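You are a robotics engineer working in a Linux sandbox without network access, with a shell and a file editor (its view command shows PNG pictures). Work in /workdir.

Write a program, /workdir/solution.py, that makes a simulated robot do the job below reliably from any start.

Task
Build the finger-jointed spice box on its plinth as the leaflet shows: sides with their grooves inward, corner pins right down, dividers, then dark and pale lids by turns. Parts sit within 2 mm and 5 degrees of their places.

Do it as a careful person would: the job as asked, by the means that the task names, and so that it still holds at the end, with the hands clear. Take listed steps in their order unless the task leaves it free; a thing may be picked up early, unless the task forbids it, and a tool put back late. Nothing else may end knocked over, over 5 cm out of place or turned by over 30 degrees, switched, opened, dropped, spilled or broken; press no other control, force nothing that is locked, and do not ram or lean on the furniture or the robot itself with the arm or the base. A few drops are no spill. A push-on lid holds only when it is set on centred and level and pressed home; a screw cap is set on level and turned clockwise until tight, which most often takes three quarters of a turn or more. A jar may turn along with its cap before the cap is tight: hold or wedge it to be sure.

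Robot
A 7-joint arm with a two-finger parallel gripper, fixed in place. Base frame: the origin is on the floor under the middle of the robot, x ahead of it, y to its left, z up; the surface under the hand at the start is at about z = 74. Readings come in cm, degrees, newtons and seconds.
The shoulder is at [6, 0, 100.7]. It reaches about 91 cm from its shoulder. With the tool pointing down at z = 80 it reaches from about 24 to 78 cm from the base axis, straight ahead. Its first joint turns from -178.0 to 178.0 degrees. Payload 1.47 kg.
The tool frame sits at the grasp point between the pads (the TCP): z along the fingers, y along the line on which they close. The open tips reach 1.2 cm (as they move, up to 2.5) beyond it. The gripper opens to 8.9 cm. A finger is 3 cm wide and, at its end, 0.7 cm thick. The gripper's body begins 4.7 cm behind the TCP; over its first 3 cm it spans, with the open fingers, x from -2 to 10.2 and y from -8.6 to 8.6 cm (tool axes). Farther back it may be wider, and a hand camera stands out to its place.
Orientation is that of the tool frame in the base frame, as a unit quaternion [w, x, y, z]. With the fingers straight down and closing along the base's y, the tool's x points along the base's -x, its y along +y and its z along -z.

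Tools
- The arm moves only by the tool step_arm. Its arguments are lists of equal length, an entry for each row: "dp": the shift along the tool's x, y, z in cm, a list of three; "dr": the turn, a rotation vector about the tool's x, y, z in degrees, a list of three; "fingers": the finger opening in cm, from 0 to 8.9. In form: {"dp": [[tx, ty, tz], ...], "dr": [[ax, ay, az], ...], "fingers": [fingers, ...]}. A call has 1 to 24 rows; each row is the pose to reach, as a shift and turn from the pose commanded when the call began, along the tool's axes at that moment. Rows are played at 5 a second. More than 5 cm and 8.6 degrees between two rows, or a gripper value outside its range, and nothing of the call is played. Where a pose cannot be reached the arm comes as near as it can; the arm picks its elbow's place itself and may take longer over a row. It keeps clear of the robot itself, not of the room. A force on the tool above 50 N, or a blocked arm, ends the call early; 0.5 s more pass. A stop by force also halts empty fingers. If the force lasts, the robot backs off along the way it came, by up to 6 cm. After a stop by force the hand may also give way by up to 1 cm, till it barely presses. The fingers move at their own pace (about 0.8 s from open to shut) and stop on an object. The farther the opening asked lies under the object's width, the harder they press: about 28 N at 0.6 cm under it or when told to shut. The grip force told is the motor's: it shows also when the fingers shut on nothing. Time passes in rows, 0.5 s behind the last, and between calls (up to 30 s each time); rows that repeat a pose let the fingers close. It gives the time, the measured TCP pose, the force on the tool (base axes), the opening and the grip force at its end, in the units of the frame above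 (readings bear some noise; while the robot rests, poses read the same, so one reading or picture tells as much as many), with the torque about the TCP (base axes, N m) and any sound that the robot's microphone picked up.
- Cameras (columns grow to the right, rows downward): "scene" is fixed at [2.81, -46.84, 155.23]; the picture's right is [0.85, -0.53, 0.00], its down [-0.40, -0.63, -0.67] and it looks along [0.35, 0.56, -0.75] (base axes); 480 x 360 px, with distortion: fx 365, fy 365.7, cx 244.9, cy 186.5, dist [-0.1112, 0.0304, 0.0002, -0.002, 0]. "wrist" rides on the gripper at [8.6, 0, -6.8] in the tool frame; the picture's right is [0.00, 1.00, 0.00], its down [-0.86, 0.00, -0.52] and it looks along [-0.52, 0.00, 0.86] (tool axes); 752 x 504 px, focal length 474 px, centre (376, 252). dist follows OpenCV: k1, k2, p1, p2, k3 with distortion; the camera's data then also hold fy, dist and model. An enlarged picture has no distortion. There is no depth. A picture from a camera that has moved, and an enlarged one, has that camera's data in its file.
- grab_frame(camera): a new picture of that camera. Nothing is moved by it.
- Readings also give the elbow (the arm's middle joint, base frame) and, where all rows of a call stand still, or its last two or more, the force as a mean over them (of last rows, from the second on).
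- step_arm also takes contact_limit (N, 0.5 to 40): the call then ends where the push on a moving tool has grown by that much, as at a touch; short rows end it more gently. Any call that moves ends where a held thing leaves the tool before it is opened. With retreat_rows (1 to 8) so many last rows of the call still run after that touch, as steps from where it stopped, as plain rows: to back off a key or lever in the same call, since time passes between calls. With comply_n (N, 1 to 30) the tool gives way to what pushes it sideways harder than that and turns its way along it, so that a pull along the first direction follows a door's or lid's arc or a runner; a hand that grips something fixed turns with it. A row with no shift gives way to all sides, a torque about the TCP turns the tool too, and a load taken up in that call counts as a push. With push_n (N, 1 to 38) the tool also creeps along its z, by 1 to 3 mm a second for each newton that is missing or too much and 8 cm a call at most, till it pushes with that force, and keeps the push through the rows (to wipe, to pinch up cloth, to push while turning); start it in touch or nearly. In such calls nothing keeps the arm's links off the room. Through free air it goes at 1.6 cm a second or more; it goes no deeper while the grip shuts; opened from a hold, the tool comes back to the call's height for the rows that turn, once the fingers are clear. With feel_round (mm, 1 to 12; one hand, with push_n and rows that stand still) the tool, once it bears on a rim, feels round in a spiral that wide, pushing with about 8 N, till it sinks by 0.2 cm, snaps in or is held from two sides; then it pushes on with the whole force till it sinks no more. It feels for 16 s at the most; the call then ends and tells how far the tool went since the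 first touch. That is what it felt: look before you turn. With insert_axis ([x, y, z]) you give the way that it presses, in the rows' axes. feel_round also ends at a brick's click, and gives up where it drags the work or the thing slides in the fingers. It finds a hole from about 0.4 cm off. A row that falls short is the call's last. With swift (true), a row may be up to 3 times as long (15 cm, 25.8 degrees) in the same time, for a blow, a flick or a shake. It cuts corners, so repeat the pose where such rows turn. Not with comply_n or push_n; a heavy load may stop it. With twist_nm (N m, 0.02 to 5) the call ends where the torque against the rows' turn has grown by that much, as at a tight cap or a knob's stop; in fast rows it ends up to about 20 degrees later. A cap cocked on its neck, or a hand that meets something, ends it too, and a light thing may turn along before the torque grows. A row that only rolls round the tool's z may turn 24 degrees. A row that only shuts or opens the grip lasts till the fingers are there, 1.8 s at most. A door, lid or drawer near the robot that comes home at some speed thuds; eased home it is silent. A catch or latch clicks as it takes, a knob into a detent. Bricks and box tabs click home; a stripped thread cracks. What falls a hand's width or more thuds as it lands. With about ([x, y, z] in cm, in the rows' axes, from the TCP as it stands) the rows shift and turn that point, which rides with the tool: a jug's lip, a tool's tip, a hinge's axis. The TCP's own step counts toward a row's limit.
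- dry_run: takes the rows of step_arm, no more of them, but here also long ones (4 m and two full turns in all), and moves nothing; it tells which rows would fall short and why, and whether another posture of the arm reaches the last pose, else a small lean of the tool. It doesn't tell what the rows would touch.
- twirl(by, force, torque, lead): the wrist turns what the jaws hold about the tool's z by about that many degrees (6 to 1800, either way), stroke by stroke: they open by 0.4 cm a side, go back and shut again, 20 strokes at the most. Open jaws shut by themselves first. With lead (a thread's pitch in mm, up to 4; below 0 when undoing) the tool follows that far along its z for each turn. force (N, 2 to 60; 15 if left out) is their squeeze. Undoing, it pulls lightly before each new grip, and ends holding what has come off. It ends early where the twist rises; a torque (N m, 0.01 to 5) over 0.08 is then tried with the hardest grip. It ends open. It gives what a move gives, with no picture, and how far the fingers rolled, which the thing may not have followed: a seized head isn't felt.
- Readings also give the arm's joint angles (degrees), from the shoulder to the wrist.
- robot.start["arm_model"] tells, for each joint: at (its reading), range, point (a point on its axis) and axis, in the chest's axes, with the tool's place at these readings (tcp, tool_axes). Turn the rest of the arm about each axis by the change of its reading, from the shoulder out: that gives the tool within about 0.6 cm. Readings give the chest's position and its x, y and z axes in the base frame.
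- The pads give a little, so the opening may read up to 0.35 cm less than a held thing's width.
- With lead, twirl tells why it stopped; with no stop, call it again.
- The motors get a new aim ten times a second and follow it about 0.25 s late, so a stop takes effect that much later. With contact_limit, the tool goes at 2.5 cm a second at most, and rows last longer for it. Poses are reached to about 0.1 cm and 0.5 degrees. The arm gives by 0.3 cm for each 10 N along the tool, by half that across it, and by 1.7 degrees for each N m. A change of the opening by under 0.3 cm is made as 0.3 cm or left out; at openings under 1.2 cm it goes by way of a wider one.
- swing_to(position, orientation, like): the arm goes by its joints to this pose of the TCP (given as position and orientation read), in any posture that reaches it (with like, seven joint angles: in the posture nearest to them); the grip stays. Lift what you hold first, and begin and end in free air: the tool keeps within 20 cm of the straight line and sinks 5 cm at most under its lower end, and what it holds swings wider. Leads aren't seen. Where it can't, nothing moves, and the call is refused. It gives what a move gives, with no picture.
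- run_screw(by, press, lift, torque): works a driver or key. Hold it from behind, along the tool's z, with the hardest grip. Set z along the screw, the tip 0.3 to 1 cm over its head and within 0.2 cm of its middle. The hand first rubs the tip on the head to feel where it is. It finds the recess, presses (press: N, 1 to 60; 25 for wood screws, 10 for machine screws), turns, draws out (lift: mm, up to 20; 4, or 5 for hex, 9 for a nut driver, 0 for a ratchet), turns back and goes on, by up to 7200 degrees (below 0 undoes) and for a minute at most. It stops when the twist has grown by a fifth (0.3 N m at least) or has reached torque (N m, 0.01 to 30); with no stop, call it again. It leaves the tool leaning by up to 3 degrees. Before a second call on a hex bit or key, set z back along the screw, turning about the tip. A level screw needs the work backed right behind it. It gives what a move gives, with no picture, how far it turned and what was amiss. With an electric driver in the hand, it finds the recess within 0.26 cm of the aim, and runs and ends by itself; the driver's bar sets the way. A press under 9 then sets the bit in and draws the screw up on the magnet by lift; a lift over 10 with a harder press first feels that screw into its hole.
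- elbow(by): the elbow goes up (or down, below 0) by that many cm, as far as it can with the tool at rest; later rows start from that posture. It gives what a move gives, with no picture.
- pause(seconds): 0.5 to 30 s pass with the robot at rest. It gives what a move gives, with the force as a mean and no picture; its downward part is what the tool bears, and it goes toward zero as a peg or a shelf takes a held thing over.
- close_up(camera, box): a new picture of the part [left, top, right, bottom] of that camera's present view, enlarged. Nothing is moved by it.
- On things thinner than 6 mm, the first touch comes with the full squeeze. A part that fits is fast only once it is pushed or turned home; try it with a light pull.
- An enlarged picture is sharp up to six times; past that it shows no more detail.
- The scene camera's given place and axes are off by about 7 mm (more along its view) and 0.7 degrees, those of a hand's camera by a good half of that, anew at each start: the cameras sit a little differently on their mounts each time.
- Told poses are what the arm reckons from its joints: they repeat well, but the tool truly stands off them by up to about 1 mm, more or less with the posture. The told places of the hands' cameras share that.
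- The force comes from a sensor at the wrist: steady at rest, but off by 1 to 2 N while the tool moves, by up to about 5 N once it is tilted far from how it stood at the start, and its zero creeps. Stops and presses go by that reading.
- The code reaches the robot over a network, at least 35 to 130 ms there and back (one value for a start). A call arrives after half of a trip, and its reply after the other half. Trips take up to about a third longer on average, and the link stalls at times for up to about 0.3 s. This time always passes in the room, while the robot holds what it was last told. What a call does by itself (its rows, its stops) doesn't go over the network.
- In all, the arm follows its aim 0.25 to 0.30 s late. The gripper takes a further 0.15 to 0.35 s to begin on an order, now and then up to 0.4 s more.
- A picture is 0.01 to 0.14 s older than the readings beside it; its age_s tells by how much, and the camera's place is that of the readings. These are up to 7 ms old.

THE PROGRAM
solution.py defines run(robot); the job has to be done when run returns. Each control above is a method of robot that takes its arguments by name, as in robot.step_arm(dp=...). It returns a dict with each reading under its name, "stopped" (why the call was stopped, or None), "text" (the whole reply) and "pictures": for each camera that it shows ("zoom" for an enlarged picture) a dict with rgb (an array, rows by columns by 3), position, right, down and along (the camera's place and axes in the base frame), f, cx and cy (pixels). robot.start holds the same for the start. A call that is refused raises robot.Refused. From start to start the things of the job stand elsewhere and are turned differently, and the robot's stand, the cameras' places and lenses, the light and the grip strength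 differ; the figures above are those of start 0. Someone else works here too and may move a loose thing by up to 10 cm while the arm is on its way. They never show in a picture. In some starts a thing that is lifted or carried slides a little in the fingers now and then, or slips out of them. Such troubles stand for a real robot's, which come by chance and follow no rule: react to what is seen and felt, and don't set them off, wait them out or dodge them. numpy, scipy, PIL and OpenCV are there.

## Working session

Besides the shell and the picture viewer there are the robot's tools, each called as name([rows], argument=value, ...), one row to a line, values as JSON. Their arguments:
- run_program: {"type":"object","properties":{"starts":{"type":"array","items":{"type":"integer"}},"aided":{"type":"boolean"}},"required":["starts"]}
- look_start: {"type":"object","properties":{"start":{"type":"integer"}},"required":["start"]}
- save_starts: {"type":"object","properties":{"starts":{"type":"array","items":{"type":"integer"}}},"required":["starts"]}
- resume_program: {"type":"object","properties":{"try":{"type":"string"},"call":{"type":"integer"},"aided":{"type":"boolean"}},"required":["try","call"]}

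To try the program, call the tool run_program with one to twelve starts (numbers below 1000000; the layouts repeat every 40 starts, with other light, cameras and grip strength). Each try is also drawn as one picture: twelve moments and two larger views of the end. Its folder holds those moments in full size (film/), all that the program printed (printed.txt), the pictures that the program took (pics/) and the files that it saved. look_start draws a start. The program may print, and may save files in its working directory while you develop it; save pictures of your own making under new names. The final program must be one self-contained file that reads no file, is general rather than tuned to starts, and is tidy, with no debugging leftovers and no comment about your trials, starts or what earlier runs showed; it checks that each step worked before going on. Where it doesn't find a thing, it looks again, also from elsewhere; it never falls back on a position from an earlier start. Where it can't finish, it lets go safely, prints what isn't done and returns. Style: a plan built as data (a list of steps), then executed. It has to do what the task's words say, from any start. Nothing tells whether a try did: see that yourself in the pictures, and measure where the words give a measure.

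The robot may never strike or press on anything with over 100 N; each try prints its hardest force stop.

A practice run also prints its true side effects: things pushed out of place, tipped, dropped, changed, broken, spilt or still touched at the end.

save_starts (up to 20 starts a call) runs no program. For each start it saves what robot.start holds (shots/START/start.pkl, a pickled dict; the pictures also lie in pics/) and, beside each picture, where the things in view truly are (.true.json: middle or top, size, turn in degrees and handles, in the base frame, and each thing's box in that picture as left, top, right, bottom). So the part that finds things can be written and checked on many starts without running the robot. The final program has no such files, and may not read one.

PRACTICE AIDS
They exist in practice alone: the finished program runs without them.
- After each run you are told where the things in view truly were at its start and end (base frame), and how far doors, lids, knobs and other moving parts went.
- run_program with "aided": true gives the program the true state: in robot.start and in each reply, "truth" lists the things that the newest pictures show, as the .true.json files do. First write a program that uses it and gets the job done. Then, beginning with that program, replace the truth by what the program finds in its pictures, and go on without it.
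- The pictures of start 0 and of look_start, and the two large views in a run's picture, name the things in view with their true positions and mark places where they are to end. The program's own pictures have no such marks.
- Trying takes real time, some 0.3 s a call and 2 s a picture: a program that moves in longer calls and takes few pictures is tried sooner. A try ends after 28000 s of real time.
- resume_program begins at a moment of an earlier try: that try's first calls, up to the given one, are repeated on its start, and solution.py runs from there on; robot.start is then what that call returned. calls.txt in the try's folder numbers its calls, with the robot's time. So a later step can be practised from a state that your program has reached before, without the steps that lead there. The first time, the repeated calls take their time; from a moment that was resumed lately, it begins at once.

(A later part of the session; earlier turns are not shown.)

```bash
cd /workdir && cat src/h_job.py
```

```text
# ---------------------------------------------------------------- doing it

NUDGES = [(0, 0, 0), (0, 0.09, 0), (0, -0.09, 0), (0.15, 0, 0), (-0.15, 0, 0), (0, 0, 0.6), (0, 0, -0.6), (0, 0, 0)]
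SLACK = 0.12                # how far a side may stand out from its seat in the end
EASE = 0.04                 # the sides stand this far out, till the pins draw them in
REGRIP = 6.0                # the cost of putting a part down to take it anew
UNDER_HEAD = surface(block(0.4, 0.4, 0.0), 0.2) + (PIN_LENGTH - PIN_HEAD) * UP      # where a pin covers its bore
PATIENCE = 12               # how many troubles a step may bring


class Builder(Survey):
    def __init__(self, robot):
        super().__init__(robot)
        self.placed = {}                    # the part of each step that is done
        self.grasp = self.origin = None     # how the part in hand is held, and where it was taken
        self.tried = []                     # the tool poses that this step has gone for

    # ------------------------------------------------------------ choosing

    def efforts(self, part, pose, grasps):
        """For each grasp, its effort on a part at this pose, and the twin of the pose at which that is least."""
        obstacles, poses = self.obstacles(part), twins(part.kind, pose)
        table = np.array([[grasp.effort(twin, obstacles) + 4 * sum(map((twin @ grasp.pose).is_near, self.tried))
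                           for grasp in grasps] for twin in poses])
        return table.min(0), [poses[k] for k in table.argmin(0)]

    def free_stands(self, kind):
        return [stand for stand in self.stands[kind] if all(stand is not part.stand for part in self.loose)]

    def upright_rests(self, kind):
        return [stand.pose @ Pose.flat(0, 0, 0, yaw) for stand in self.free_stands(kind) for yaw in (0, 180)]

    def rests(self, part):
        """The poses in which a part can be put down: upright in a stand, on end in a slot, or flat on the rack."""
        kind, poses = part.kind, self.upright_rests(part.kind)
        racks = sorted(self.stands["long side"] + self.stands["short side"], key=lambda stand: math.dist(stand.pose.p, SHOULDER))[1:3]
        if kind.endswith("lid"):
            poses += [pose for rack in racks for pose in on_end(kind, rack)]
        elif kind != "pin":
            poses += [pose for slot in self.free_stands(kind) for pose in on_end(kind, slot)]
            poses += [pose for rack in racks for pose in laid_flat(kind, rack) if self.room_for(part, pose) > 0]
        return poses

    def room_for(self, part, pose):
        """How far a part at that pose would be from the other things, once it is just off the ground."""
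        return clearance(pose(surface(part.shape.corners[[0, -1]], 0.4)) + 0.3 * UP, self.obstacles(part))

    def choose(self, step):
        """The next move for a step. A part that has strayed comes first, if it can be taken."""
        parts = [part for part in self.loose if part.kind == step.kind]
        if not parts:
            raise Trouble(f"no {step.kind} is to be seen")
        best = min((self.easiest(part, step) for part in parts),
                   key=lambda move: (move.cost >= HOPELESS, bool(move.part.stand), move.cost))
        log("choice", round(best.cost, 1), best.final, ps(best.pose), "grasp", ps(best.grasp.pose), best.grasp.width, "goal", ps(best.goal))  #D
        return best

    def easiest(self, part, step):
        """The easiest move of this part: to its seat, or to a rest on the way there."""
        grasps, lift = seating_grasps(step.kind), max(HANDLING[step.kind].lowest, 0) * UP
        seating, seats = self.efforts(part, (self.home @ step.seat).shifted(lift), grasps)
        seating += [grasp.cost for grasp in grasps]
        costs, poses = self.efforts(part, part.pose, grasps)
        k = np.argmin(costs + seating)
        direct = Move(costs[k] + seating[k], part, poses[k], grasps[k], self.home.inv @ seats[k].shifted(-lift), True)
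        if part.stand or direct.cost < 2 * REGRIP:
            return direct
        return min(direct, self.detour(part, seating), key=lambda move: move.cost)

    def detour(self, part, seating):
        """The first move of the easiest way by rests to a grasp that can seat the part."""
        rests, grasps = self.rests(part), all_grasps(part.kind)
        costs, poses = zip(*(self.efforts(part, pose, grasps) for pose in [part.pose] + rests))
        hops = np.array(costs)[:, None] + np.array(costs[1:]) + [grasp.cost + REGRIP for grasp in grasps]
        left = np.array([(self.efforts(part, rest, seating_grasps(part.kind))[0] + seating).min() for rest in rests])
        for _ in range(2):
            left = np.minimum(left, (hops[1:].min(2) + left).min(1))
        total = hops[0] + left[:, None]
        rest, k = np.unravel_index(total.argmin(), total.shape)
        return Move(total[rest, k], part, poses[0][k], grasps[k], poses[1 + rest][k], False)

    # ------------------------------------------------------------ picking up and putting down

    def take(self, part, grasp):
        """Closes the fingers on a part, looking at it twice on the way."""
        arm, back = self.arm, Pose(-STAND_OFF * UP)
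        arm.opening = grasp.width + 3.0
        self.travel(part.pose @ grasp.pose @ back @ Pose((-4, 0, 0)))
        arm.swing(arm.aim)
        views = [arm.look()]
        self.sight(part, views, (14, 8, 5, 3, 2))
        arm.opening = grasp.width + PLAY
        arm.move(self.raised(part.pose @ grasp.pose @ back), part.pose @ grasp.pose @ back)
        if not self.sight(part, views + [arm.look()], (4, 3, 2)) and part.stand:
            self.lose(part)
            raise Trouble(f"the {part.kind} has been moved")
        arm.move(part.pose @ grasp.pose @ back)
        if part.stand:
            part.stand.pose = part.pose
        self.lose(part)
        if arm.feel(part.pose @ grasp.pose, 0.5, 4.0) and math.dist(arm.aim.p, part.pose(grasp.pose.p)) > 0.3:
            raise Trouble(f"the fingers met something at the {part.kind}")
        arm.grip(0.0)
        log("  gripped", arm.width, arm.state["grip_force"], arm.force)  #D
        if abs(arm.width - grasp.width) > 0.3:
            raise Trouble(f"the fingers missed the {part.kind}")
        view = arm.look()
        keep(view, "gripped", [part], self.scene)  #D
        shift, tilt = view.tool.offset_from(part.pose @ grasp.pose)
        self.hold = (grasp.pose @ Pose(shift * (1, 0, 1), turn(tilt * (0, 1, 0)))).inv       # the pads square it up
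        self.part, self.grasp, self.origin, part.stand = self.lost.pop(), grasp, part.pose, None

    def let_go(self):
        """Opens the fingers and draws them back. The part counts as lost till it has been checked."""
        arm, part = self.arm, self.part
        part.pose, self.part = arm.tool @ self.hold, None
        self.lose(part)
        arm.grip(self.grasp.width + PLAY)
        arm.move(arm.aim @ Pose(-STAND_OFF * UP), stride=1.5)

    def put_down(self, pose):
        """Lowers the part till it rests, feeling for the mouth of its stand. Returns whether it went in."""
        arm, lift = self.arm, 3.5
        across = pose.R[:, self.part.shape.size.argmin()] * (1, 1, 0)
        self.travel(pose @ self.hold.inv)
        for aside in (0, 0.1, -0.1, 0.2, -0.2, 0.3, -0.3, 0.4, -0.4, 0.55, -0.55):
            tool = (pose @ self.hold.inv).shifted(aside * across)
            arm.move(tool.shifted((lift + 0.4) * UP))
            arm.feel(tool.shifted(-0.8 * UP), 0.12, 2.5)
            lift = arm.tool.p[2] - tool.p[2]
            log("  put down", aside, lift, arm.force, arm.width)  #D
            if lift < 0.9:
                return True
        return False

    def put_back(self):
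        """Frees the hand of a part that could not be put in, upright in a stand if it can."""
        def effort(pose):
            return self.grasp.effort(pose, self.obstacles()) + 5 * (pose is self.origin)

        self.put_down(min(self.upright_rests(self.part.kind) + [self.origin], key=effort))
        self.let_go()

    def pushes(self, part):
        """The ways to push a part along or across itself with the edges of the fingers: cost, tool pose and shift."""
        obstacles, corners = self.obstacles(part), part.pose(part.shape.corners)
        room, edge = min(self.room_for(part, part.pose), 0) - 0.05, max(self.home.inv(part.middle)[1], WIDTH)
        for way in (unit(sign * axis * (1, 1, 0)) for axis in part.pose.R.T if abs(axis[2]) < 0.8 for sign in (1, -1)):
            ahead = (corners - part.middle) @ way
            x, y, _ = part.middle + (ahead.min() - 2.0) * way
            behind = part.pose.inv @ Pose.flat(x, y, corners[np.argsort(ahead)[:4], 2].mean() + 0.4, heading(way))
            pushers = list(Ridge(behind, 0.0, 0.5).grasps(part.shape, range(-45, 46, 15), (0, 180), (0,)))
            worst = np.zeros(len(pushers))
            for far in np.arange(0, 9.1, 1.5):
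                there = part.pose.shifted(far * way)
                worst = np.maximum(worst, [pusher.effort(there, obstacles, 6.0) + pusher.cost for pusher in pushers])
                if worst.min() >= HOPELESS or self.room_for(part, there) < room or self.home.inv(part.middle + far * way)[1] > edge:
                    break
                then = self.efforts(part, there, all_grasps(part.kind))[0].min() if far else HOPELESS
                yield worst.min() + far + then, part.pose @ pushers[worst.argmin()].pose, (far + 1.0) * way

    def shove(self, part):
        """Pushes a part that cannot be taken as it lies to where there is room round it."""
        cost, tool, shift = min(self.pushes(part), key=lambda push: push[0], default=(HOPELESS, None, None))
        log("  shove", cost, tool and ps(tool), shift)  #D
        self.lose(part)
        if part.stand or cost >= HOPELESS:
            raise Trouble(f"the {part.kind} cannot be taken as it lies")
        arm = self.arm
        arm.opening = 0.0
        self.travel(tool)
        arm.swing(arm.aim)
        arm.move(tool.shifted(3.0 * UP))
        arm.feel(tool, 0.3, 3.0)
        arm.feel(tool.shifted(shift), 0.3, 8.0)
        log("  shoved", arm.tool.p - tool.p, arm.force)  #D
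        part.pose = part.pose.shifted(arm.tool.p - tool.p)
        arm.move(arm.aim.shifted(2.0 * (UP - unit(shift))), stride=1.5)
        self.rise()

    # ------------------------------------------------------------ putting in

    def measure_hold(self):
        """Measures the part in the fingers, which may have slid down, and the box in one picture."""
        view, part = self.arm.look(), self.part
        part.pose, freedom = view.tool @ self.hold, HANDLING[part.kind].freedom
        if freedom:
            pads = Pose.flat(*view.tool((0, 0, 1.5)), heading(view.tool.R[:, 1]) - 90)
            firm = refit(part, pads, freedom, [view], self.scene, (6, 3, 2))
            slid = refit(part, pads, freedom, [view], self.scene, (4, 2), HANDLING[part.kind].slips)
            part.pose = (slid if slid[0] > firm[0] + 0.15 else firm)[1]
            part.pose = refit(part, pads, freedom, [view], self.scene, (5, 3, 2))[1]
            if part.kind == "pin" and self.hold.R[2, 2] < -0.92:         # else its head hides its end
                part.pose = swung(part.pose, pads, view)
            log("  hold", round(firm[0], 2), round(slid[0], 2), *part.pose.offset_from(view.tool @ self.hold))  #D
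            self.hold = view.tool.inv @ part.pose
        self.plinth.put(self.home)
        fit({self.plinth: (0.08, 0.08, 0, 0, 0, 0.1)}, [view], self.scene + [part], (5, 3, 2))
        shift, tilt = self.plinth.pose.offset_from(self.home)
        log("  box", shift[:2], tilt[2])  #D
        keep(view, "hold", [part, self.plinth] + self.plinth.riders, self.scene)  #D
        self.plinth.put(self.home @ Pose(shift / 2, turn(tilt / 2)))      # the arm and the camera err about alike

    def tool_for(self, seat, lift=0.0):
        return (self.plinth.pose @ seat @ self.hold.inv).shifted(lift * UP)

    def height_over(self, seat):
        return self.arm.tool.p[2] - self.tool_for(seat).p[2]

    def lined_up(self, kind, seat):
        """The seat, shifted and turned as far as the parts that guide its two ends stand off theirs."""
        length, offsets = SHAPES[kind].size[0], np.zeros((2, 3))
        ends = seat(np.outer((0.5, -0.5), (length, 0, 0))) * (1, 1, 0) + HEIGHT * UP
        for offset, end, name in zip(offsets, ends, HANDLING[kind].guides):
            guide = min((step for step in self.placed if step.kind == name), key=lambda step: math.dist(step.seat.p, end))
            offset += seat.R.T @ ((self.plinth.pose.inv @ self.placed[guide].pose @ guide.seat.inv)(end) - end)
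        x, y, _ = offsets.mean(0)
        log("  lined up", *offsets)  #D
        return seat @ Pose.flat(x, y, 0, math.degrees((offsets[0, 1] - offsets[1, 1]) / length) * (kind != "pin"))

    def slide_in(self, seat):
        """Stands a side on the edge of the ledge and slides it inward, its fingers between the others'."""
        arm = self.arm
        seat = seat @ Pose((seat.inv(self.lined_up(self.part.kind, seat).p)[0], -EASE, 0))
        if self.part.distance_from(self.home @ seat) < WALL + 1:
            self.measure_hold()
            arm.feel(self.tool_for(seat, self.height_over(seat)), 0.12, 8.0)
            return
        outside = seat @ Pose((0, -WALL - 0.25, 0))
        self.travel(self.tool_for(outside))
        for lift in (HEIGHT + 1.5, 1.5):
            self.measure_hold()
            arm.move(self.tool_for(outside, self.height_over(outside)))
            if arm.feel(self.tool_for(outside, lift), 0.5):
                raise Trouble("the side met something on its way down")
        self.measure_hold()
        touched = arm.feel(self.tool_for(outside, -0.5), 0.1, 3.0)
        lift = self.height_over(outside) - 0.08
        log("  ledge", touched, lift, arm.force, "aim-tool", arm.aim.p - arm.tool.p)  #D
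        if not touched or lift > 1.2:
            raise Trouble("the side does not stand on the ledge")
        arm.move(self.tool_for(outside, lift))
        touched = arm.feel(self.tool_for(seat, lift), 0.12, 8.0)
        log("  slid", touched, arm.force, arm.tool.p - self.tool_for(seat).p)  #D
        if np.linalg.norm(arm.tool.p - self.tool_for(seat, lift).p) > 0.3:
            arm.move(self.tool_for(outside, lift + 0.1), stride=0.4)
            raise Trouble("the side does not slide in")

    def enters(self, mouth, handling):
        """Lowers the part a little way in. Returns whether it went in freely."""
        arm, lifts = self.arm, handling.entry + np.linspace(1.2, -1.0, handling.probes + 1)
        arm.move(self.tool_for(mouth, lifts[0]))
        free = arm.force[2]
        return not any(arm.feel(self.tool_for(mouth, lift), 0.12, max(handling.touch, 3.5)) or arm.force[2] - free > handling.touch
                       for lift in lifts[1:])

    def lower_in(self, seat):
        """Enters a part where the sides truly stand, and lowers it toward the place where it belongs."""
        arm, handling = self.arm, HANDLING[self.part.kind]
        mouth, near = self.lined_up(self.part.kind, seat), max(min(handling.entry - 1.0, 1.2), handling.lowest)
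        self.travel(self.tool_for(mouth))
        for x, y, yaw in NUDGES:
            top, foot = (pose @ Pose.flat(x, y, 0, yaw) for pose in (mouth, seat))
            arm.move(self.tool_for(top, handling.entry + 1.8), stride=2.0)
            self.measure_hold()
            if self.enters(top, handling) and not arm.feel(self.tool_for(foot, near), 0.25, max(handling.touch, 8.0)):
                arm.feel(self.tool_for(foot, handling.lowest), 0.1, max(handling.touch, 3.0))
            log("  lowered", (x, y, yaw), self.height_over(seat), arm.force, arm.state["wrist_torque"], "aim-tool", arm.aim.p - arm.tool.p)  #D
            if self.height_over(seat) < handling.home:
                return
        raise Trouble(f"the {self.part.kind} does not go in")

    def pressed_home(self, part):
        """Presses on a part with the shut fingers, hard only if need be. Returns whether it is then right down."""
        arm, handling = self.arm, HANDLING[part.kind]
        tool = Pose(part.pose(part.shape.size * UP) + finger_tip(0) * UP, pointing(heading(arm.aim.R[:, 1]) - 90))
        over = tool.shifted(UP * (max(handling.lowest, 0) + 1.3))
        arm.move(arm.aim.shifted(UP * max(over.p[2] - arm.aim.p[2], 0)), over)
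        arm.grip(0.0)
        for limit in (2.5, 6.0, 14.0):
            touched = arm.feel(tool.shifted(handling.pressed * UP), 0.1, limit)
            log("  pressed", limit, touched, arm.aim.p[2] - tool.p[2], arm.tool.p[2] - tool.p[2], arm.force)  #D
            if not touched or arm.aim.p[2] - tool.p[2] < 0.12:
                break
        return -0.4 < arm.aim.p[2] - tool.p[2] < 0.2

    @property
    def sides(self):
        return {step: part for step, part in self.placed.items() if step.kind.endswith("side")}

    def inspect(self):
        """Measures where the sides truly stand. An unpinned one that is off its seat, or a pin beside its bore, is done again."""
        sides = self.sides
        if not sides:
            return
        view = self.view_from_above()
        self.plinth.put(self.datum)
        for side in reversed(sides.values()):
            side.pose = refit(side, side.pose, (0.5, 0.5, 0, 0, 0, 2), [view], self.scene, (8, 5, 3, 2))[1]
        support = fit({side: (0.1, 0.1, 0, 0, 0, 0.3) for side in sides.values()}, [view], self.scene, (3, 2))
        log("  inspect", *[f"{(self.datum.inv(sides[s].pose.p) - s.seat.p)[:2]}{support[sides[s]]:.1f}" for s in PLAN if s in sides])  #D
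        keep(view, "inspect", [self.plinth] + self.plinth.riders, self.scene)  #D
        amiss = [step for step, side in sides.items() if len(sides) == len(self.placed)
                 and (support[side] < 0.6 or side.distance_from(self.datum @ step.seat) > 0.35)]
        amiss += [step for step, part in self.placed.items() if step.kind == "pin" and not view.has("brass", part.pose(UNDER_HEAD))]
        for step in amiss:
            self.lose(self.placed.pop(step))
        if amiss:
            raise Trouble(f"the {amiss[0].name} stands off its place")

    def square_up(self):
        """Where the work has spread the sides, pushes them back, low down, with the edge of the shut fingers."""
        arm = self.arm
        for _ in range(6):
            inward = {step: (self.datum @ step.seat).inv(side.pose.p)[1] for step, side in self.sides.items()}
            step = min(inward, key=inward.get)
            if inward[step] > -SLACK:
                return
            seat = self.home @ step.seat
            place = seat((0, -(WALL + FINGER) / 2 + 0.03, 2.2 + finger_tip(0)))
            tool = min((Pose(place, pointing(seat.yaw + yaw)) for yaw in (90, -90)), key=lambda pose: abs(bearing(pose) - 180))
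            beside, arm.opening = tool.shifted(-0.8 * seat.R[:, 1]), 0.0
            self.travel(beside)
            if not arm.feel(beside, 0.5, 4.0):
                arm.feel(tool, 0.08, 6.0)
                log("  pushed", step.name, arm.tool.p - tool.p, arm.force)  #D
                arm.move(beside)
            self.rise()
            self.inspect()

    # ------------------------------------------------------------ the steps

    def advance(self, step):
        """Moves a part for this step once: to its seat, or to a rest where it can be taken better."""
        if self.part:
            self.put_back()
        if self.lost:
            while self.lost:
                self.find_again(self.lost[0])
            self.inspect()
        if step.squared:
            self.square_up()
        self.search([step.kind])
        move = self.choose(step)
        if move.cost >= HOPELESS:
            self.shove(move.part)
            return
        part, goal = move.part, self.home @ move.goal if move.final else move.goal
        part.pose = move.pose
        self.tried += [move.pose @ move.grasp.pose, goal @ move.grasp.pose]
        self.take(part, move.grasp)
        if not move.final:
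            if not self.put_down(goal):
                raise Trouble(f"the {step.kind} does not go into its stand")
            self.let_go()
            return
        getattr(self, step.method)(move.goal)
        self.let_go()
        part.pose = self.plinth.pose @ step.seat
        if step.method == "lower_in" and not self.pressed_home(part):
            raise Trouble(f"the {step.kind} is not right down")
        self.placed[step] = part
        self.plinth.riders.append(self.lost.pop())
        self.tried.clear()
        for stray in [other for other in self.loose if not other.stand]:        # it may have leant on this one
            self.lose(stray)
        self.inspect()

    def recover(self):
        """Gets clear after a trouble. A part that has left the fingers is likeliest to be right under them."""
        arm, part = self.arm, self.part
        arm.wait(1.5)
        if part and arm.width < self.grasp.width - 0.3:
            log("DROPPED", part.kind, arm.tool.p, "in box frame", self.home.inv(arm.tool.p))  #D
            pose = arm.tool @ self.hold
            part.pose, self.part = pose.shifted(UP * (self.bench + 0.4 - pose(part.shape.corners)[:, 2].min())), None
            self.lose(part)
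            del self.tried[-2:]
        elif not part and arm.opening == 0:
            arm.grip(arm.width + PLAY)
        self.rise()

    @property
    def undone(self):
        return [step for step in PLAN if step not in self.placed]

    def build(self):
        """Works through the plan, taking a step up again after a trouble."""
        moves = Counter()
        while self.undone:
            step = self.undone[0]
            log("==", step.name, self.arm.state["t"])  #D
            dump(self)  #D
            moves[step] += 1
            if moves[step] > PATIENCE:
                raise Trouble(f"{step.name}: given up")
            try:
                self.advance(step)
            except Trouble as trouble:
                print(f"{step.name}: {trouble}")
                log("TROUBLE", trouble)  #D
                with suppress(Trouble):
                    self.recover()

    def withdraw(self):
        """Frees the hand and takes it clear. A part that cannot be put back is set down where it is."""
        with suppress(Trouble):
            if self.part:
                self.put_back()
        with suppress(Trouble):
            if self.part:
                self.arm.feel(self.arm.aim.shifted(-25 * UP), 0.3, 3.0)
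                self.let_go()
            if self.plinth:
                self.rise()


def run(robot):
    builder = Builder(robot)
    try:
        builder.calibrate()
        builder.search(HANDLING)
        builder.build()
        builder.square_up()
    except Trouble as trouble:
        print(trouble)
    builder.withdraw()
    undone = ", ".join(step.name for step in builder.undone)
    print(f"not done: {undone}" if undone else "the box is built")
```

```bash
cd /workdir && cat build.py devtail.py inject.py dev.py ed.py lg.sh t40.py t33.py t41.py t42.py; ls runs | tail -20
```

```text
import glob,sys,re,base64,zlib
src=''.join(open(f).read() for f in sorted(glob.glob('/workdir/src/[a-z]_*.py')))
if 'final' in sys.argv:
    src=''.join(l for l in src.splitlines(True) if not l.rstrip().endswith('#D'))
else:
    src+=open('/workdir/devtail.py').read()
    if 'resume' in sys.argv:   # build.py resume RUN N [RUN N ...]
        args=[a for a in sys.argv[2:] if not a.endswith('.py')]; blobs={}
        for run,n in zip(args[::2],map(int,args[1::2])):
            d=sorted(glob.glob(f'/workdir/runs/{run}*'))[-1]
            t=[float(l.split()[-1]) for l in open(d+'/log.txt') if l.startswith('==')]
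            blobs[t[n]]=base64.b64encode(zlib.compress(open(f'{d}/state_{n:02d}.pk','rb').read())).decode()
            calls=[l.split() for l in open(d+'/calls.txt') if l[0].isdigit()]
            print(d, 'call', [c for c in calls if float(c[1])<=t[n]+.04][-2:])
        src+=f"\nBLOBS={blobs!r}\n"+open('/workdir/resumetail.py').read()
    for a in sys.argv:
        if a.endswith('.py') and a!=sys.argv[0]: src+=open(a).read()
open('/workdir/solution.py','w').write(src)
compile(src,'s','exec'); print(len(src.splitlines()),'lines')


import pickle, time
np.set_printoptions(precision=2, suppress=True, linewidth=200)
_LOG = open("log.txt", "w"); _N = [0, 0]
def log(*a):
    print(*[round(float(x), 3) if isinstance(x, (float, np.floating)) else x for x in a], file=_LOG, flush=True)
def ps(p): return f"{p.p} {rotvec(p.R).round(1)}"
def _view(view):
    return dict(rgb=cv2.imencode(".png", view.rgb)[1], f=view.f, centre=view.centre, told=(view.told.p, view.told.R), tool=(view.tool.p, view.tool.R),
                mount=(view.mount.pose.p, view.mount.pose.R), hand=view.hand.shape.boxes, truth=getattr(view, "truth", None))
def keep(view, name, bodies, scene):
    _N[0] += 1
    every = list(dict.fromkeys(list(bodies) + list(scene)))
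    pickle.dump(dict(_view(view), n=len(bodies), bodies=[(b.kind, b.pose.p, b.pose.R) for b in every]), open(f"v{_N[0]:03d}_{name}.pk", "wb"))
    log(f"      [v{_N[0]:03d}]")
def keep_all(views, name, kind, line, likely, survey):
    _N[0] += 1
    pickle.dump(dict(views=[_view(v) for v in views], kind=kind, line=line, likely=likely and (likely.p, likely.R), bench=survey.bench,
                     bodies=[(b.kind, b.pose.p, b.pose.R) for b in survey.scene]), open(f"v{_N[0]:03d}_{name}.pk", "wb"))
    log(f"  examine {kind} {line[0]}      [v{_N[0]:03d}]")

import sys, types, base64, zlib
def _module():
    m = types.ModuleType(__name__); m.__dict__.update(_G); sys.modules[__name__] = m
_G = globals()
def dump(builder):
    _module(); arm = builder.arm; robot, state, placed = arm.robot, arm.state, builder.placed
    arm.robot = arm.state = None; builder.placed = {PLAN.index(s): p for s, p in placed.items()}
    pickle.dump((state["t"], builder), open(f"state_{_N[1]:02d}.pk", "wb")); log(f"  (state {_N[1]})"); _N[1] += 1
    arm.robot, arm.state, builder.placed = robot, state, placed
def resumed(robot, blob):
    _module(); t, builder = pickle.loads(zlib.decompress(base64.b64decode(blob)))
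    builder.arm.robot, builder.arm.state = robot, robot.start
    builder.placed = {PLAN[k]: p for k, p in builder.placed.items()}
    for b in builder.scene + builder.lost: b.shape = SHAPES[b.kind]
    log("RESUMED", t, robot.start["t"])
    return builder

def _truth(kind):
    name = {"pin": "pin", "dark lid": "walnut bay", "pale lid": "pine bay", "long side": "long finger", "short side": "short finger"}.get(kind, kind)
    return [(x["centre"], x.get("yaw"), x.get("tilt")) for x in View.truth or [] if name in x["name"]]

_take, _choose, _again, _build = Builder.take, Builder.choose, Builder.find_again, Builder.build
_S = dict(done=set(), rng=None)
CHANCE = {"long side": 0.35, "short side": 0.35, "pin": 0.3, "long divider": 1.0, "cross divider": 0.6, "dark lid": 0.3, "pale lid": 0.3}
def choose(self, step):
    _S["step"] = step
    return _choose(self, step)
def take(self, part, grasp):
    _take(self, part, grasp)
    step, arm = _S["step"], self.arm
    rng = _S["rng"] = _S["rng"] or np.random.default_rng(int(abs(self.home.p.sum()) * 1000))
    if step in _S["done"]: return
    _S["done"].add(step)
    if rng.random() > CHANCE[part.kind]: return
    top = self.raised(arm.aim); carry = rng.random() < 0.15
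    if carry:
        self.rise(); end = self.raised(self.home @ step.seat @ self.hold.inv)
        poses = [self.raised(p) for p in arm.route([end], 4.2)]; n = int(rng.integers(0, max(len(poses) - 4, 1)))
        if n: arm.play(poses[:n])
        rest = poses[n:n + 5]
    else:
        poses = arm.route([top], 3.0); n = max(len(poses) - int(rng.integers(2, 5)), 1)
        arm.play(poses[:n]); rest = poses[n:]
    log("INJECT", part.kind, "carry" if carry else "lift", n)
    arm.opening = grasp.width + 0.6
    arm.play(rest); arm.grip(0.0)
    raise Trouble("injected drop")
def find_again(self, part):
    _again(self, part); log("  truth", _truth(part.kind))
Builder.take, Builder.choose, Builder.find_again = take, choose, find_again

_advance = Builder.advance
def advance(self, step):
    _S["fails"] = _S.get("fails", 0)
    if _S["fails"] >= 3: raise SystemError
    try:
        _advance(self, step); _S["fails"] = 0
    except Trouble as t:
        if "cannot be taken" in str(t) or "to be seen" in str(t): _S["fails"] += 1
        raise
Builder.advance = advance
_run = run
def run(robot):
    try: _run(robot)
    except SystemError: print("gave up")
import pickle,glob,os,json,sys
exec(''.join(open(f).read() for f in sorted(glob.glob('/workdir/src/[a-z]_*.py'))))
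def log(*a): print(*a)
def keep(*a): pass
from PIL import Image, ImageDraw
np.set_printoptions(precision=3,suppress=True,linewidth=170)
def tool_of(st):
    q=st['orientation']; return Pose(st['position'],Rotation.from_quat(list(q[1:])+[q[0]]).as_matrix())
def view_of(f,mount):
    r=pickle.load(open(f,'rb')); st=r.get('state',r); p=r['pictures'].get('wrist') or r['pictures']['zoom']
    v=View(p,tool_of(st),st['width'],mount); v.truth=r.get('truth'); v.name=os.path.basename(f); return v
def draw(view,bodies,scene=(),sc=1.0,reach=2):
    im=Image.fromarray(view.rgb).resize((int(752*sc),int(504*sc)),Image.LANCZOS); d=ImageDraw.Draw(im)
    for b in bodies:
        l=outline(b,view,list(dict.fromkeys(list(bodies)+list(scene))))
        if not len(l.local): continue
        l.search(reach)
        for p,m,f,w in zip((l.pixels()+.5)*sc,l.misses(),l.found,l.weight):
            c=('lime' if w>.5 else 'cyan') if f and abs(m)<1.5 else 'red'
            d.rectangle([p[0]-.6,p[1]-.6,p[0]+.6,p[1]+.6],fill=c)
    d.text((3,3),getattr(view,'name',''),fill='yellow')
    return im
def sheet(ims,out='/workdir/pics/a.png',cols=2):
    w=max(i.width for i in ims);h=max(i.height for i in ims)
    M=Image.new('RGB',(w*cols,h*((len(ims)+cols-1)//cols)))
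    for k,i in enumerate(ims): M.paste(i,((k%cols)*w,(k//cols)*h))
    M.save(out)
def ps(p): return f"{p.p} {rotvec(p.R)}"
KIND={'long finger-jointed side':'long side','short finger-jointed side':'short side','long divider':'long divider','cross divider':'cross divider','brass corner pin':'pin','walnut bay lid':'dark lid','pine bay lid':'pale lid'}
def bodies_of(truth):
    return [Body(KIND[t['name']],Pose.flat(t['centre'][0],t['centre'][1],t['foot_top_z'][0],t['yaw'])) for t in truth if t['name'] in KIND]
def slabs(B):
    return [Body('rack',b.pose,Shape().solid('dark',[block(30,8,(-.4,1.4)) if b.kind!='pin' else block(4,4,(-.6,3))])) for b in B if 'lid' not in b.kind]
def fitted(s):
    p,R,L=pickle.load(open(f'runs/008_start{s}/fit.pk','rb'))
    return Body('mount',Pose(p,R),Shape()),[Body(k,Pose(a,b)) for k,a,b in L]
def _view(r,name=''):
    told=Pose(*r['told'])
    pic=dict(rgb=cv2.imdecode(r['rgb'],1),f=r['f'],cx=r['centre'][0]+.5,cy=r['centre'][1]+.5,position=told.p,right=told.R[:,0],down=told.R[:,1],along=told.R[:,2])
    v=View(pic,Pose(*r['tool']),1,Body('mount',Pose(*r['mount']),Shape())); v.hand.shape.boxes=r['hand']; v.name=name; v.truth=r.get('truth')
    return v
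def kept(f):
    r=pickle.load(open(f,'rb')); B=[Body(b[0],Pose(b[1],b[2])) for b in r['bodies']]
    return _view(r,os.path.basename(f)),B[:r['n']],B
def kept_all(f):
    r=pickle.load(open(f,'rb')); B=[Body(b[0],Pose(b[1],b[2])) for b in r['bodies']]
    return [_view(v,f[5:]) for v in r['views']],r['kind'],r['line'],r['likely'] and Pose(*r['likely']),B
def state(run,n):
    import types
    f=sorted(glob.glob(f'runs/{run}*'))[-1]+f'/state_{n:02d}.pk'
    class U(pickle.Unpickler):
        def find_class(s,m,n): return globals()[n] if n in globals() and not m.startswith(('numpy','scipy')) else super().find_class(m,n)
    t,b=U(open(f,'rb')).load(); b.placed={PLAN[k]:p for k,p in b.placed.items()}
    for x in b.scene+b.lost: x.shape=SHAPES[x.kind]
    return b
def sub(f,a,b):
    f='/workdir/src/'+[x for x in __import__('os').listdir('/workdir/src') if x.startswith(f+'_')][0] if len(f)==1 else f
    s=open(f).read(); assert s.count(a)==1,(f,a,s.count(a)); open(f,'w').write(s.replace(a,b))
#!/bin/bash
d=$(ls -d runs/$1* | tail -1); cut -c1-230 $d/log.txt | grep -v '^found\|^  swing\|STOP stopped in row [0-9]*: the force on' | sed ':a;N;$!ba;s/\n      \[v/ [v/g' | sed 's/  */ /g; s/\[ /[/g; s/ \]/]/g'
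from dev import *
def chain(self, part, step):
    grasps, lift = seating_grasps(step.kind), max(HANDLING[step.kind].lowest, 0) * UP
    seating, seats = self.efforts(part, (self.home @ step.seat).shifted(lift), grasps); seating += [g.cost for g in grasps]
    print('seating',seating.round(0))
    rests, grasps = self.rests(part), all_grasps(part.kind)
    costs, poses = zip(*(self.efforts(part, pose, grasps) for pose in [part.pose] + rests))
    hops = np.array(costs)[:, None] + np.array(costs[1:]) + [grasp.cost + REGRIP for grasp in grasps]
    left = np.array([(self.efforts(part, rest, seating_grasps(part.kind))[0] + seating).min() for rest in rests]); L=[left]
    for _ in range(2):
        left = np.minimum(left, (hops[1:].min(2) + left).min(1)); L.append(left)
    at=0; print('from',ps(part.pose), 'R2',part.pose.R[2])
    for left in L[::-1]:
        total=hops[at]+left[:,None]; r,k=np.unravel_index(total.argmin(),total.shape)
        print('  hop %.1f (take %.1f put %.1f) left %.1f'%(hops[at][r,k],costs[at][k],costs[1+r][k],left[r]),'grasp',ps(grasps[k].pose),grasps[k].width,'to',rests[r].p,'R2',rests[r].R[2], 'x',rests[r].R[:,0]); at=1+r
        if L[0][r]<=left[r]: break
for n in map(int,sys.argv[2:]):
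    b=state(sys.argv[1],n); b2=state(sys.argv[1],n+1); step=next(s for s in PLAN if s not in b.placed)
    for p in b.lost: b.loose.append(p)
    b.lost=[]; part=[p for p in b.loose if p.kind==step.kind and not p.stand][0]
    print('state',n,step.name); chain(b,part,step)
from dev import *
import time
for run,n,k in (('025_start61',4,2),('028_start62',1,1)):
    b=state(run,n); st=PLAN[k]
    if b.lost:
        V,kind,line,likely,S=kept_all(glob.glob(f'runs/{run}/v003*')[0])
        part=identify(kind,V,b.scene,Body('bench',Pose(b.bench*UP)),line,likely); b.loose.append(part); b.lost=[]
    part=[p for p in b.loose if not p.stand][0]; t=time.time()
    P=sorted(b.pushes(part),key=lambda p:p[0]); print(run,ps(part.pose),time.time()-t)
    for c,tool,sh in P[:4]: print('  ',round(c,1),ps(tool),sh)
    print({tuple(sh.round(1)):round(min(c for c,_,s in P if (s==sh).all()),1) for _,_,sh in P})
    print([round(b.room_for(part,part.pose.shifted(part.pose.R[:,0]*d)),2) for d in (-9,-4,-2,0,2,4,9)], b.home.inv(part.middle))
from dev import *
ims=[]
for n in ('v046','v051'):
    views,kind,line,likely,B=kept_all(f'runs/031_start64/{n}_examine.pk')
    print('likely',likely.p,'\n',likely.R.T)
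    for s,p in exact_poses(kind,likely,views,B): print(round(s,3),p.p,*p.R.T)
    part=identify(kind,views,B,Body('bench',Pose((0,0,73.9))),line,likely); print('got',part.pose.p,*part.pose.R.T)
    for v in views:
        c=v.project(part.middle); im=draw(v,[part],B,sc=1.5); ims.append(im.crop((int(c[0]*1.5)-200,int(c[1]*1.5)-220,int(c[0]*1.5)+200,int(c[1]*1.5)+220)))
sheet(ims,cols=4)
from dev import *
def margin(side, view):
    grooves = CROSSINGS if side.kind == "long side" else (0.0,)
    pixels = view.project(side.pose([[(x, y, HEIGHT*(side.pose.R[2,2]>0)) for x in grooves] for y in (0.5, -0.5)]))
    front, back = view.colours(pixels).sum(2)[:, view.shows(pixels).all(0)]
    return (back.sum()-front.sum())/max(back.sum(),front.sum(),1)
for d in sorted(glob.glob('runs/0[23][0-9]_*')):
    for f in sorted(glob.glob(d+'/v*examine.pk')):
        r=pickle.load(open(f,'rb'))
        if 'side' not in r['kind'] or 'views' not in r: continue
        n=int(f.split('/')[-1][1:4]); 
        if '031_start64' in d and n>50: continue
        nxt=glob.glob(d+f'/v{n+1:03d}_sight.pk')+glob.glob(d+f'/v{n+2:03d}_sight.pk')
        if not nxt: continue
        try: views,kind,line,likely,B=kept_all(f)
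        except Exception as e: continue
        part=kept(nxt[0])[1][0]
        if np.linalg.norm(part.middle[:2]-line[0][:2])>8: continue
        sup=[round(float(s),2) for s,p in exact_poses(kind,part.pose,views,B)]
        print(f[5:22],kind,'R2',part.pose.R[2].round(2),'supports',sup,'notch',[round(float(margin(part,v)),2) for v in views],flush=True)
024_start56
024_start57
024_start58
024_start59
025_start60
025_start61
025_start62
025_start96
026_start62
027_start61
028_start62
029_start96
030_start101
030_start104
030_start110
030_start136
031_start101
031_start104
031_start63
031_start64
```

```bash
cd /workdir && ./lg.sh 031_start104 | grep -n "ledge\|slid\|TROUBLE\|==\|box\|hold" | head -60; echo; grep -h "ledge" runs/02[3-9]*/log.txt runs/03*/log.txt | awk '{print $2, $3}' | sort -k2 -n | awk '{printf "%s ", $2}'
```

```text
2:== far long side 70.8
9:TROUBLE injected drop
10:DROPPED long side [3.8 70.87 91.99] in box frame [32.01 -1.11 15.73]
11:== far long side 91.0
21: hold 0.67 0.72 [-0.03 0.07 0.04] [0. -0. -0.09]
22: box [0.05 0.] 0.235 [v012]
23: hold 0.66 0.7 [0. 0. 0.01] [0. 0.01 -0.05]
24: box [-0.04 0.02] 0.226 [v013]
25: hold 0.72 0.76 [0. 0. 0.01] [0. -0.04 -0.03]
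26: box [-0. -0.01] 0.064 [v014]
27: ledge True 0.024 [0.1 -0.2 0.6] aim-tool [-0.05 -0.03 -0.04]
28: slid False [0.2 0.1 -0.2] [0.01 0.02 0.11]
30:== near long side 192.7
37: hold 0.69 0.65 [-0.07 0.08 -0.] [0. 0.02 0.05]
38: box [-0.08 0.05] 0.083 [v019]
39: hold 0.67 0.7 [-0. 0. -0.] [0. 0.01 0.01]
40: box [-0.06 0.05] 0.017 [v020]
41: hold 0.91 0.73 [0.01 -0. 0.05] [0. -0.01 0.01]
42: box [-0.01 -0.05] -0.001 [v021]
43: ledge True -0.104 [-0.4 -0.4 -0.2] aim-tool [0.04 0.08 -0.02]
44: slid True [-0.1 0.1 0.3] [-0.6 -0.5 0.01]
45:TROUBLE the side does not slide in
46:== near long side 236.9
59: hold 0.76 0.74 [-0.05 0.09 -0.02] [-0. 0.01 -0.07]
60: box [-0. 0.03] -0.004 [v027]
61: hold 0.75 0.51 [0. 0.01 -0.01] [0. -0.02 -0.06]
62: box [-0.02 0.12] -0.009 [v028]
63: hold 0.8 0.64 [-0.01 -0.01 0.] [-0. 0.08 0.04]
64: box [0.02 -0.01] 0.04 [v029]
65: ledge True -0.166 [-0.8 -0.3 0.3] aim-tool [-0.01 0.04 -0.04]
66: slid True [-1.7 -1. 1.2] [-1.1 -1.13 -0.04]
67:TROUBLE the side does not slide in
68:== near long side 352.2
81: hold 0.75 0.74 [-0.09 0.05 -0.06] [-0. 0.13 -0.07]
82: box [0.03 0.08] -0.013 [v035]
83: hold 0.73 0.75 [-0. 0. -0.01] [0. -0. -0.09]
84: box [-0.01 0.06] -0.006 [v036]
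85: hold 0.9 0.67 [-0.02 -0. 0.03] [0. -0.11 -0.03]
86: box [0.02 -0.03] -0.05 [v037]
87: ledge True -0.215 [-0.1 -0.5 0.] aim-tool [-0.02 0.02 -0.02]
88: slid True [-0.2 0.1 0.7] [-1.04 -1.02 -0.07]
89:TROUBLE the side does not slide in
91:== near long side 469.1
117:TROUBLE the long side cannot be taken as it lies
118:== near long side 792.6
127:TROUBLE the long side cannot be taken as it lies
128:== near long side 853.7
137:TROUBLE the long side cannot be taken as it lies
138:== near long side 913.7

-0.215 -0.178 -0.166 -0.107 -0.104 -0.094 -0.057 -0.056 -0.051 -0.046 -0.046 -0.044 -0.043 -0.034 -0.025 -0.023 -0.023 -0.022 -0.009 -0.007 -0.006 -0.006 -0.004 -0.004 -0.003 -0.003 -0.001 0.003 0.006 0.008 0.011 0.013 0.013 0.015 0.024 0.024 0.024 0.024 0.029 0.03 0.031 0.032 0.032 0.034 0.035 0.035 0.035 0.038 0.038 0.038 0.04 0.042 0.042 0.045 0.046 0.046 0.048 0.049 0.049 0.05 0.051 0.052 0.052 0.054 0.054 0.059 0.061 0.061 0.062 0.062 0.065 0.066 0.07 0.071 0.073 0.075 0.079 0.082 0.083 0.093 0.096 0.1 
```

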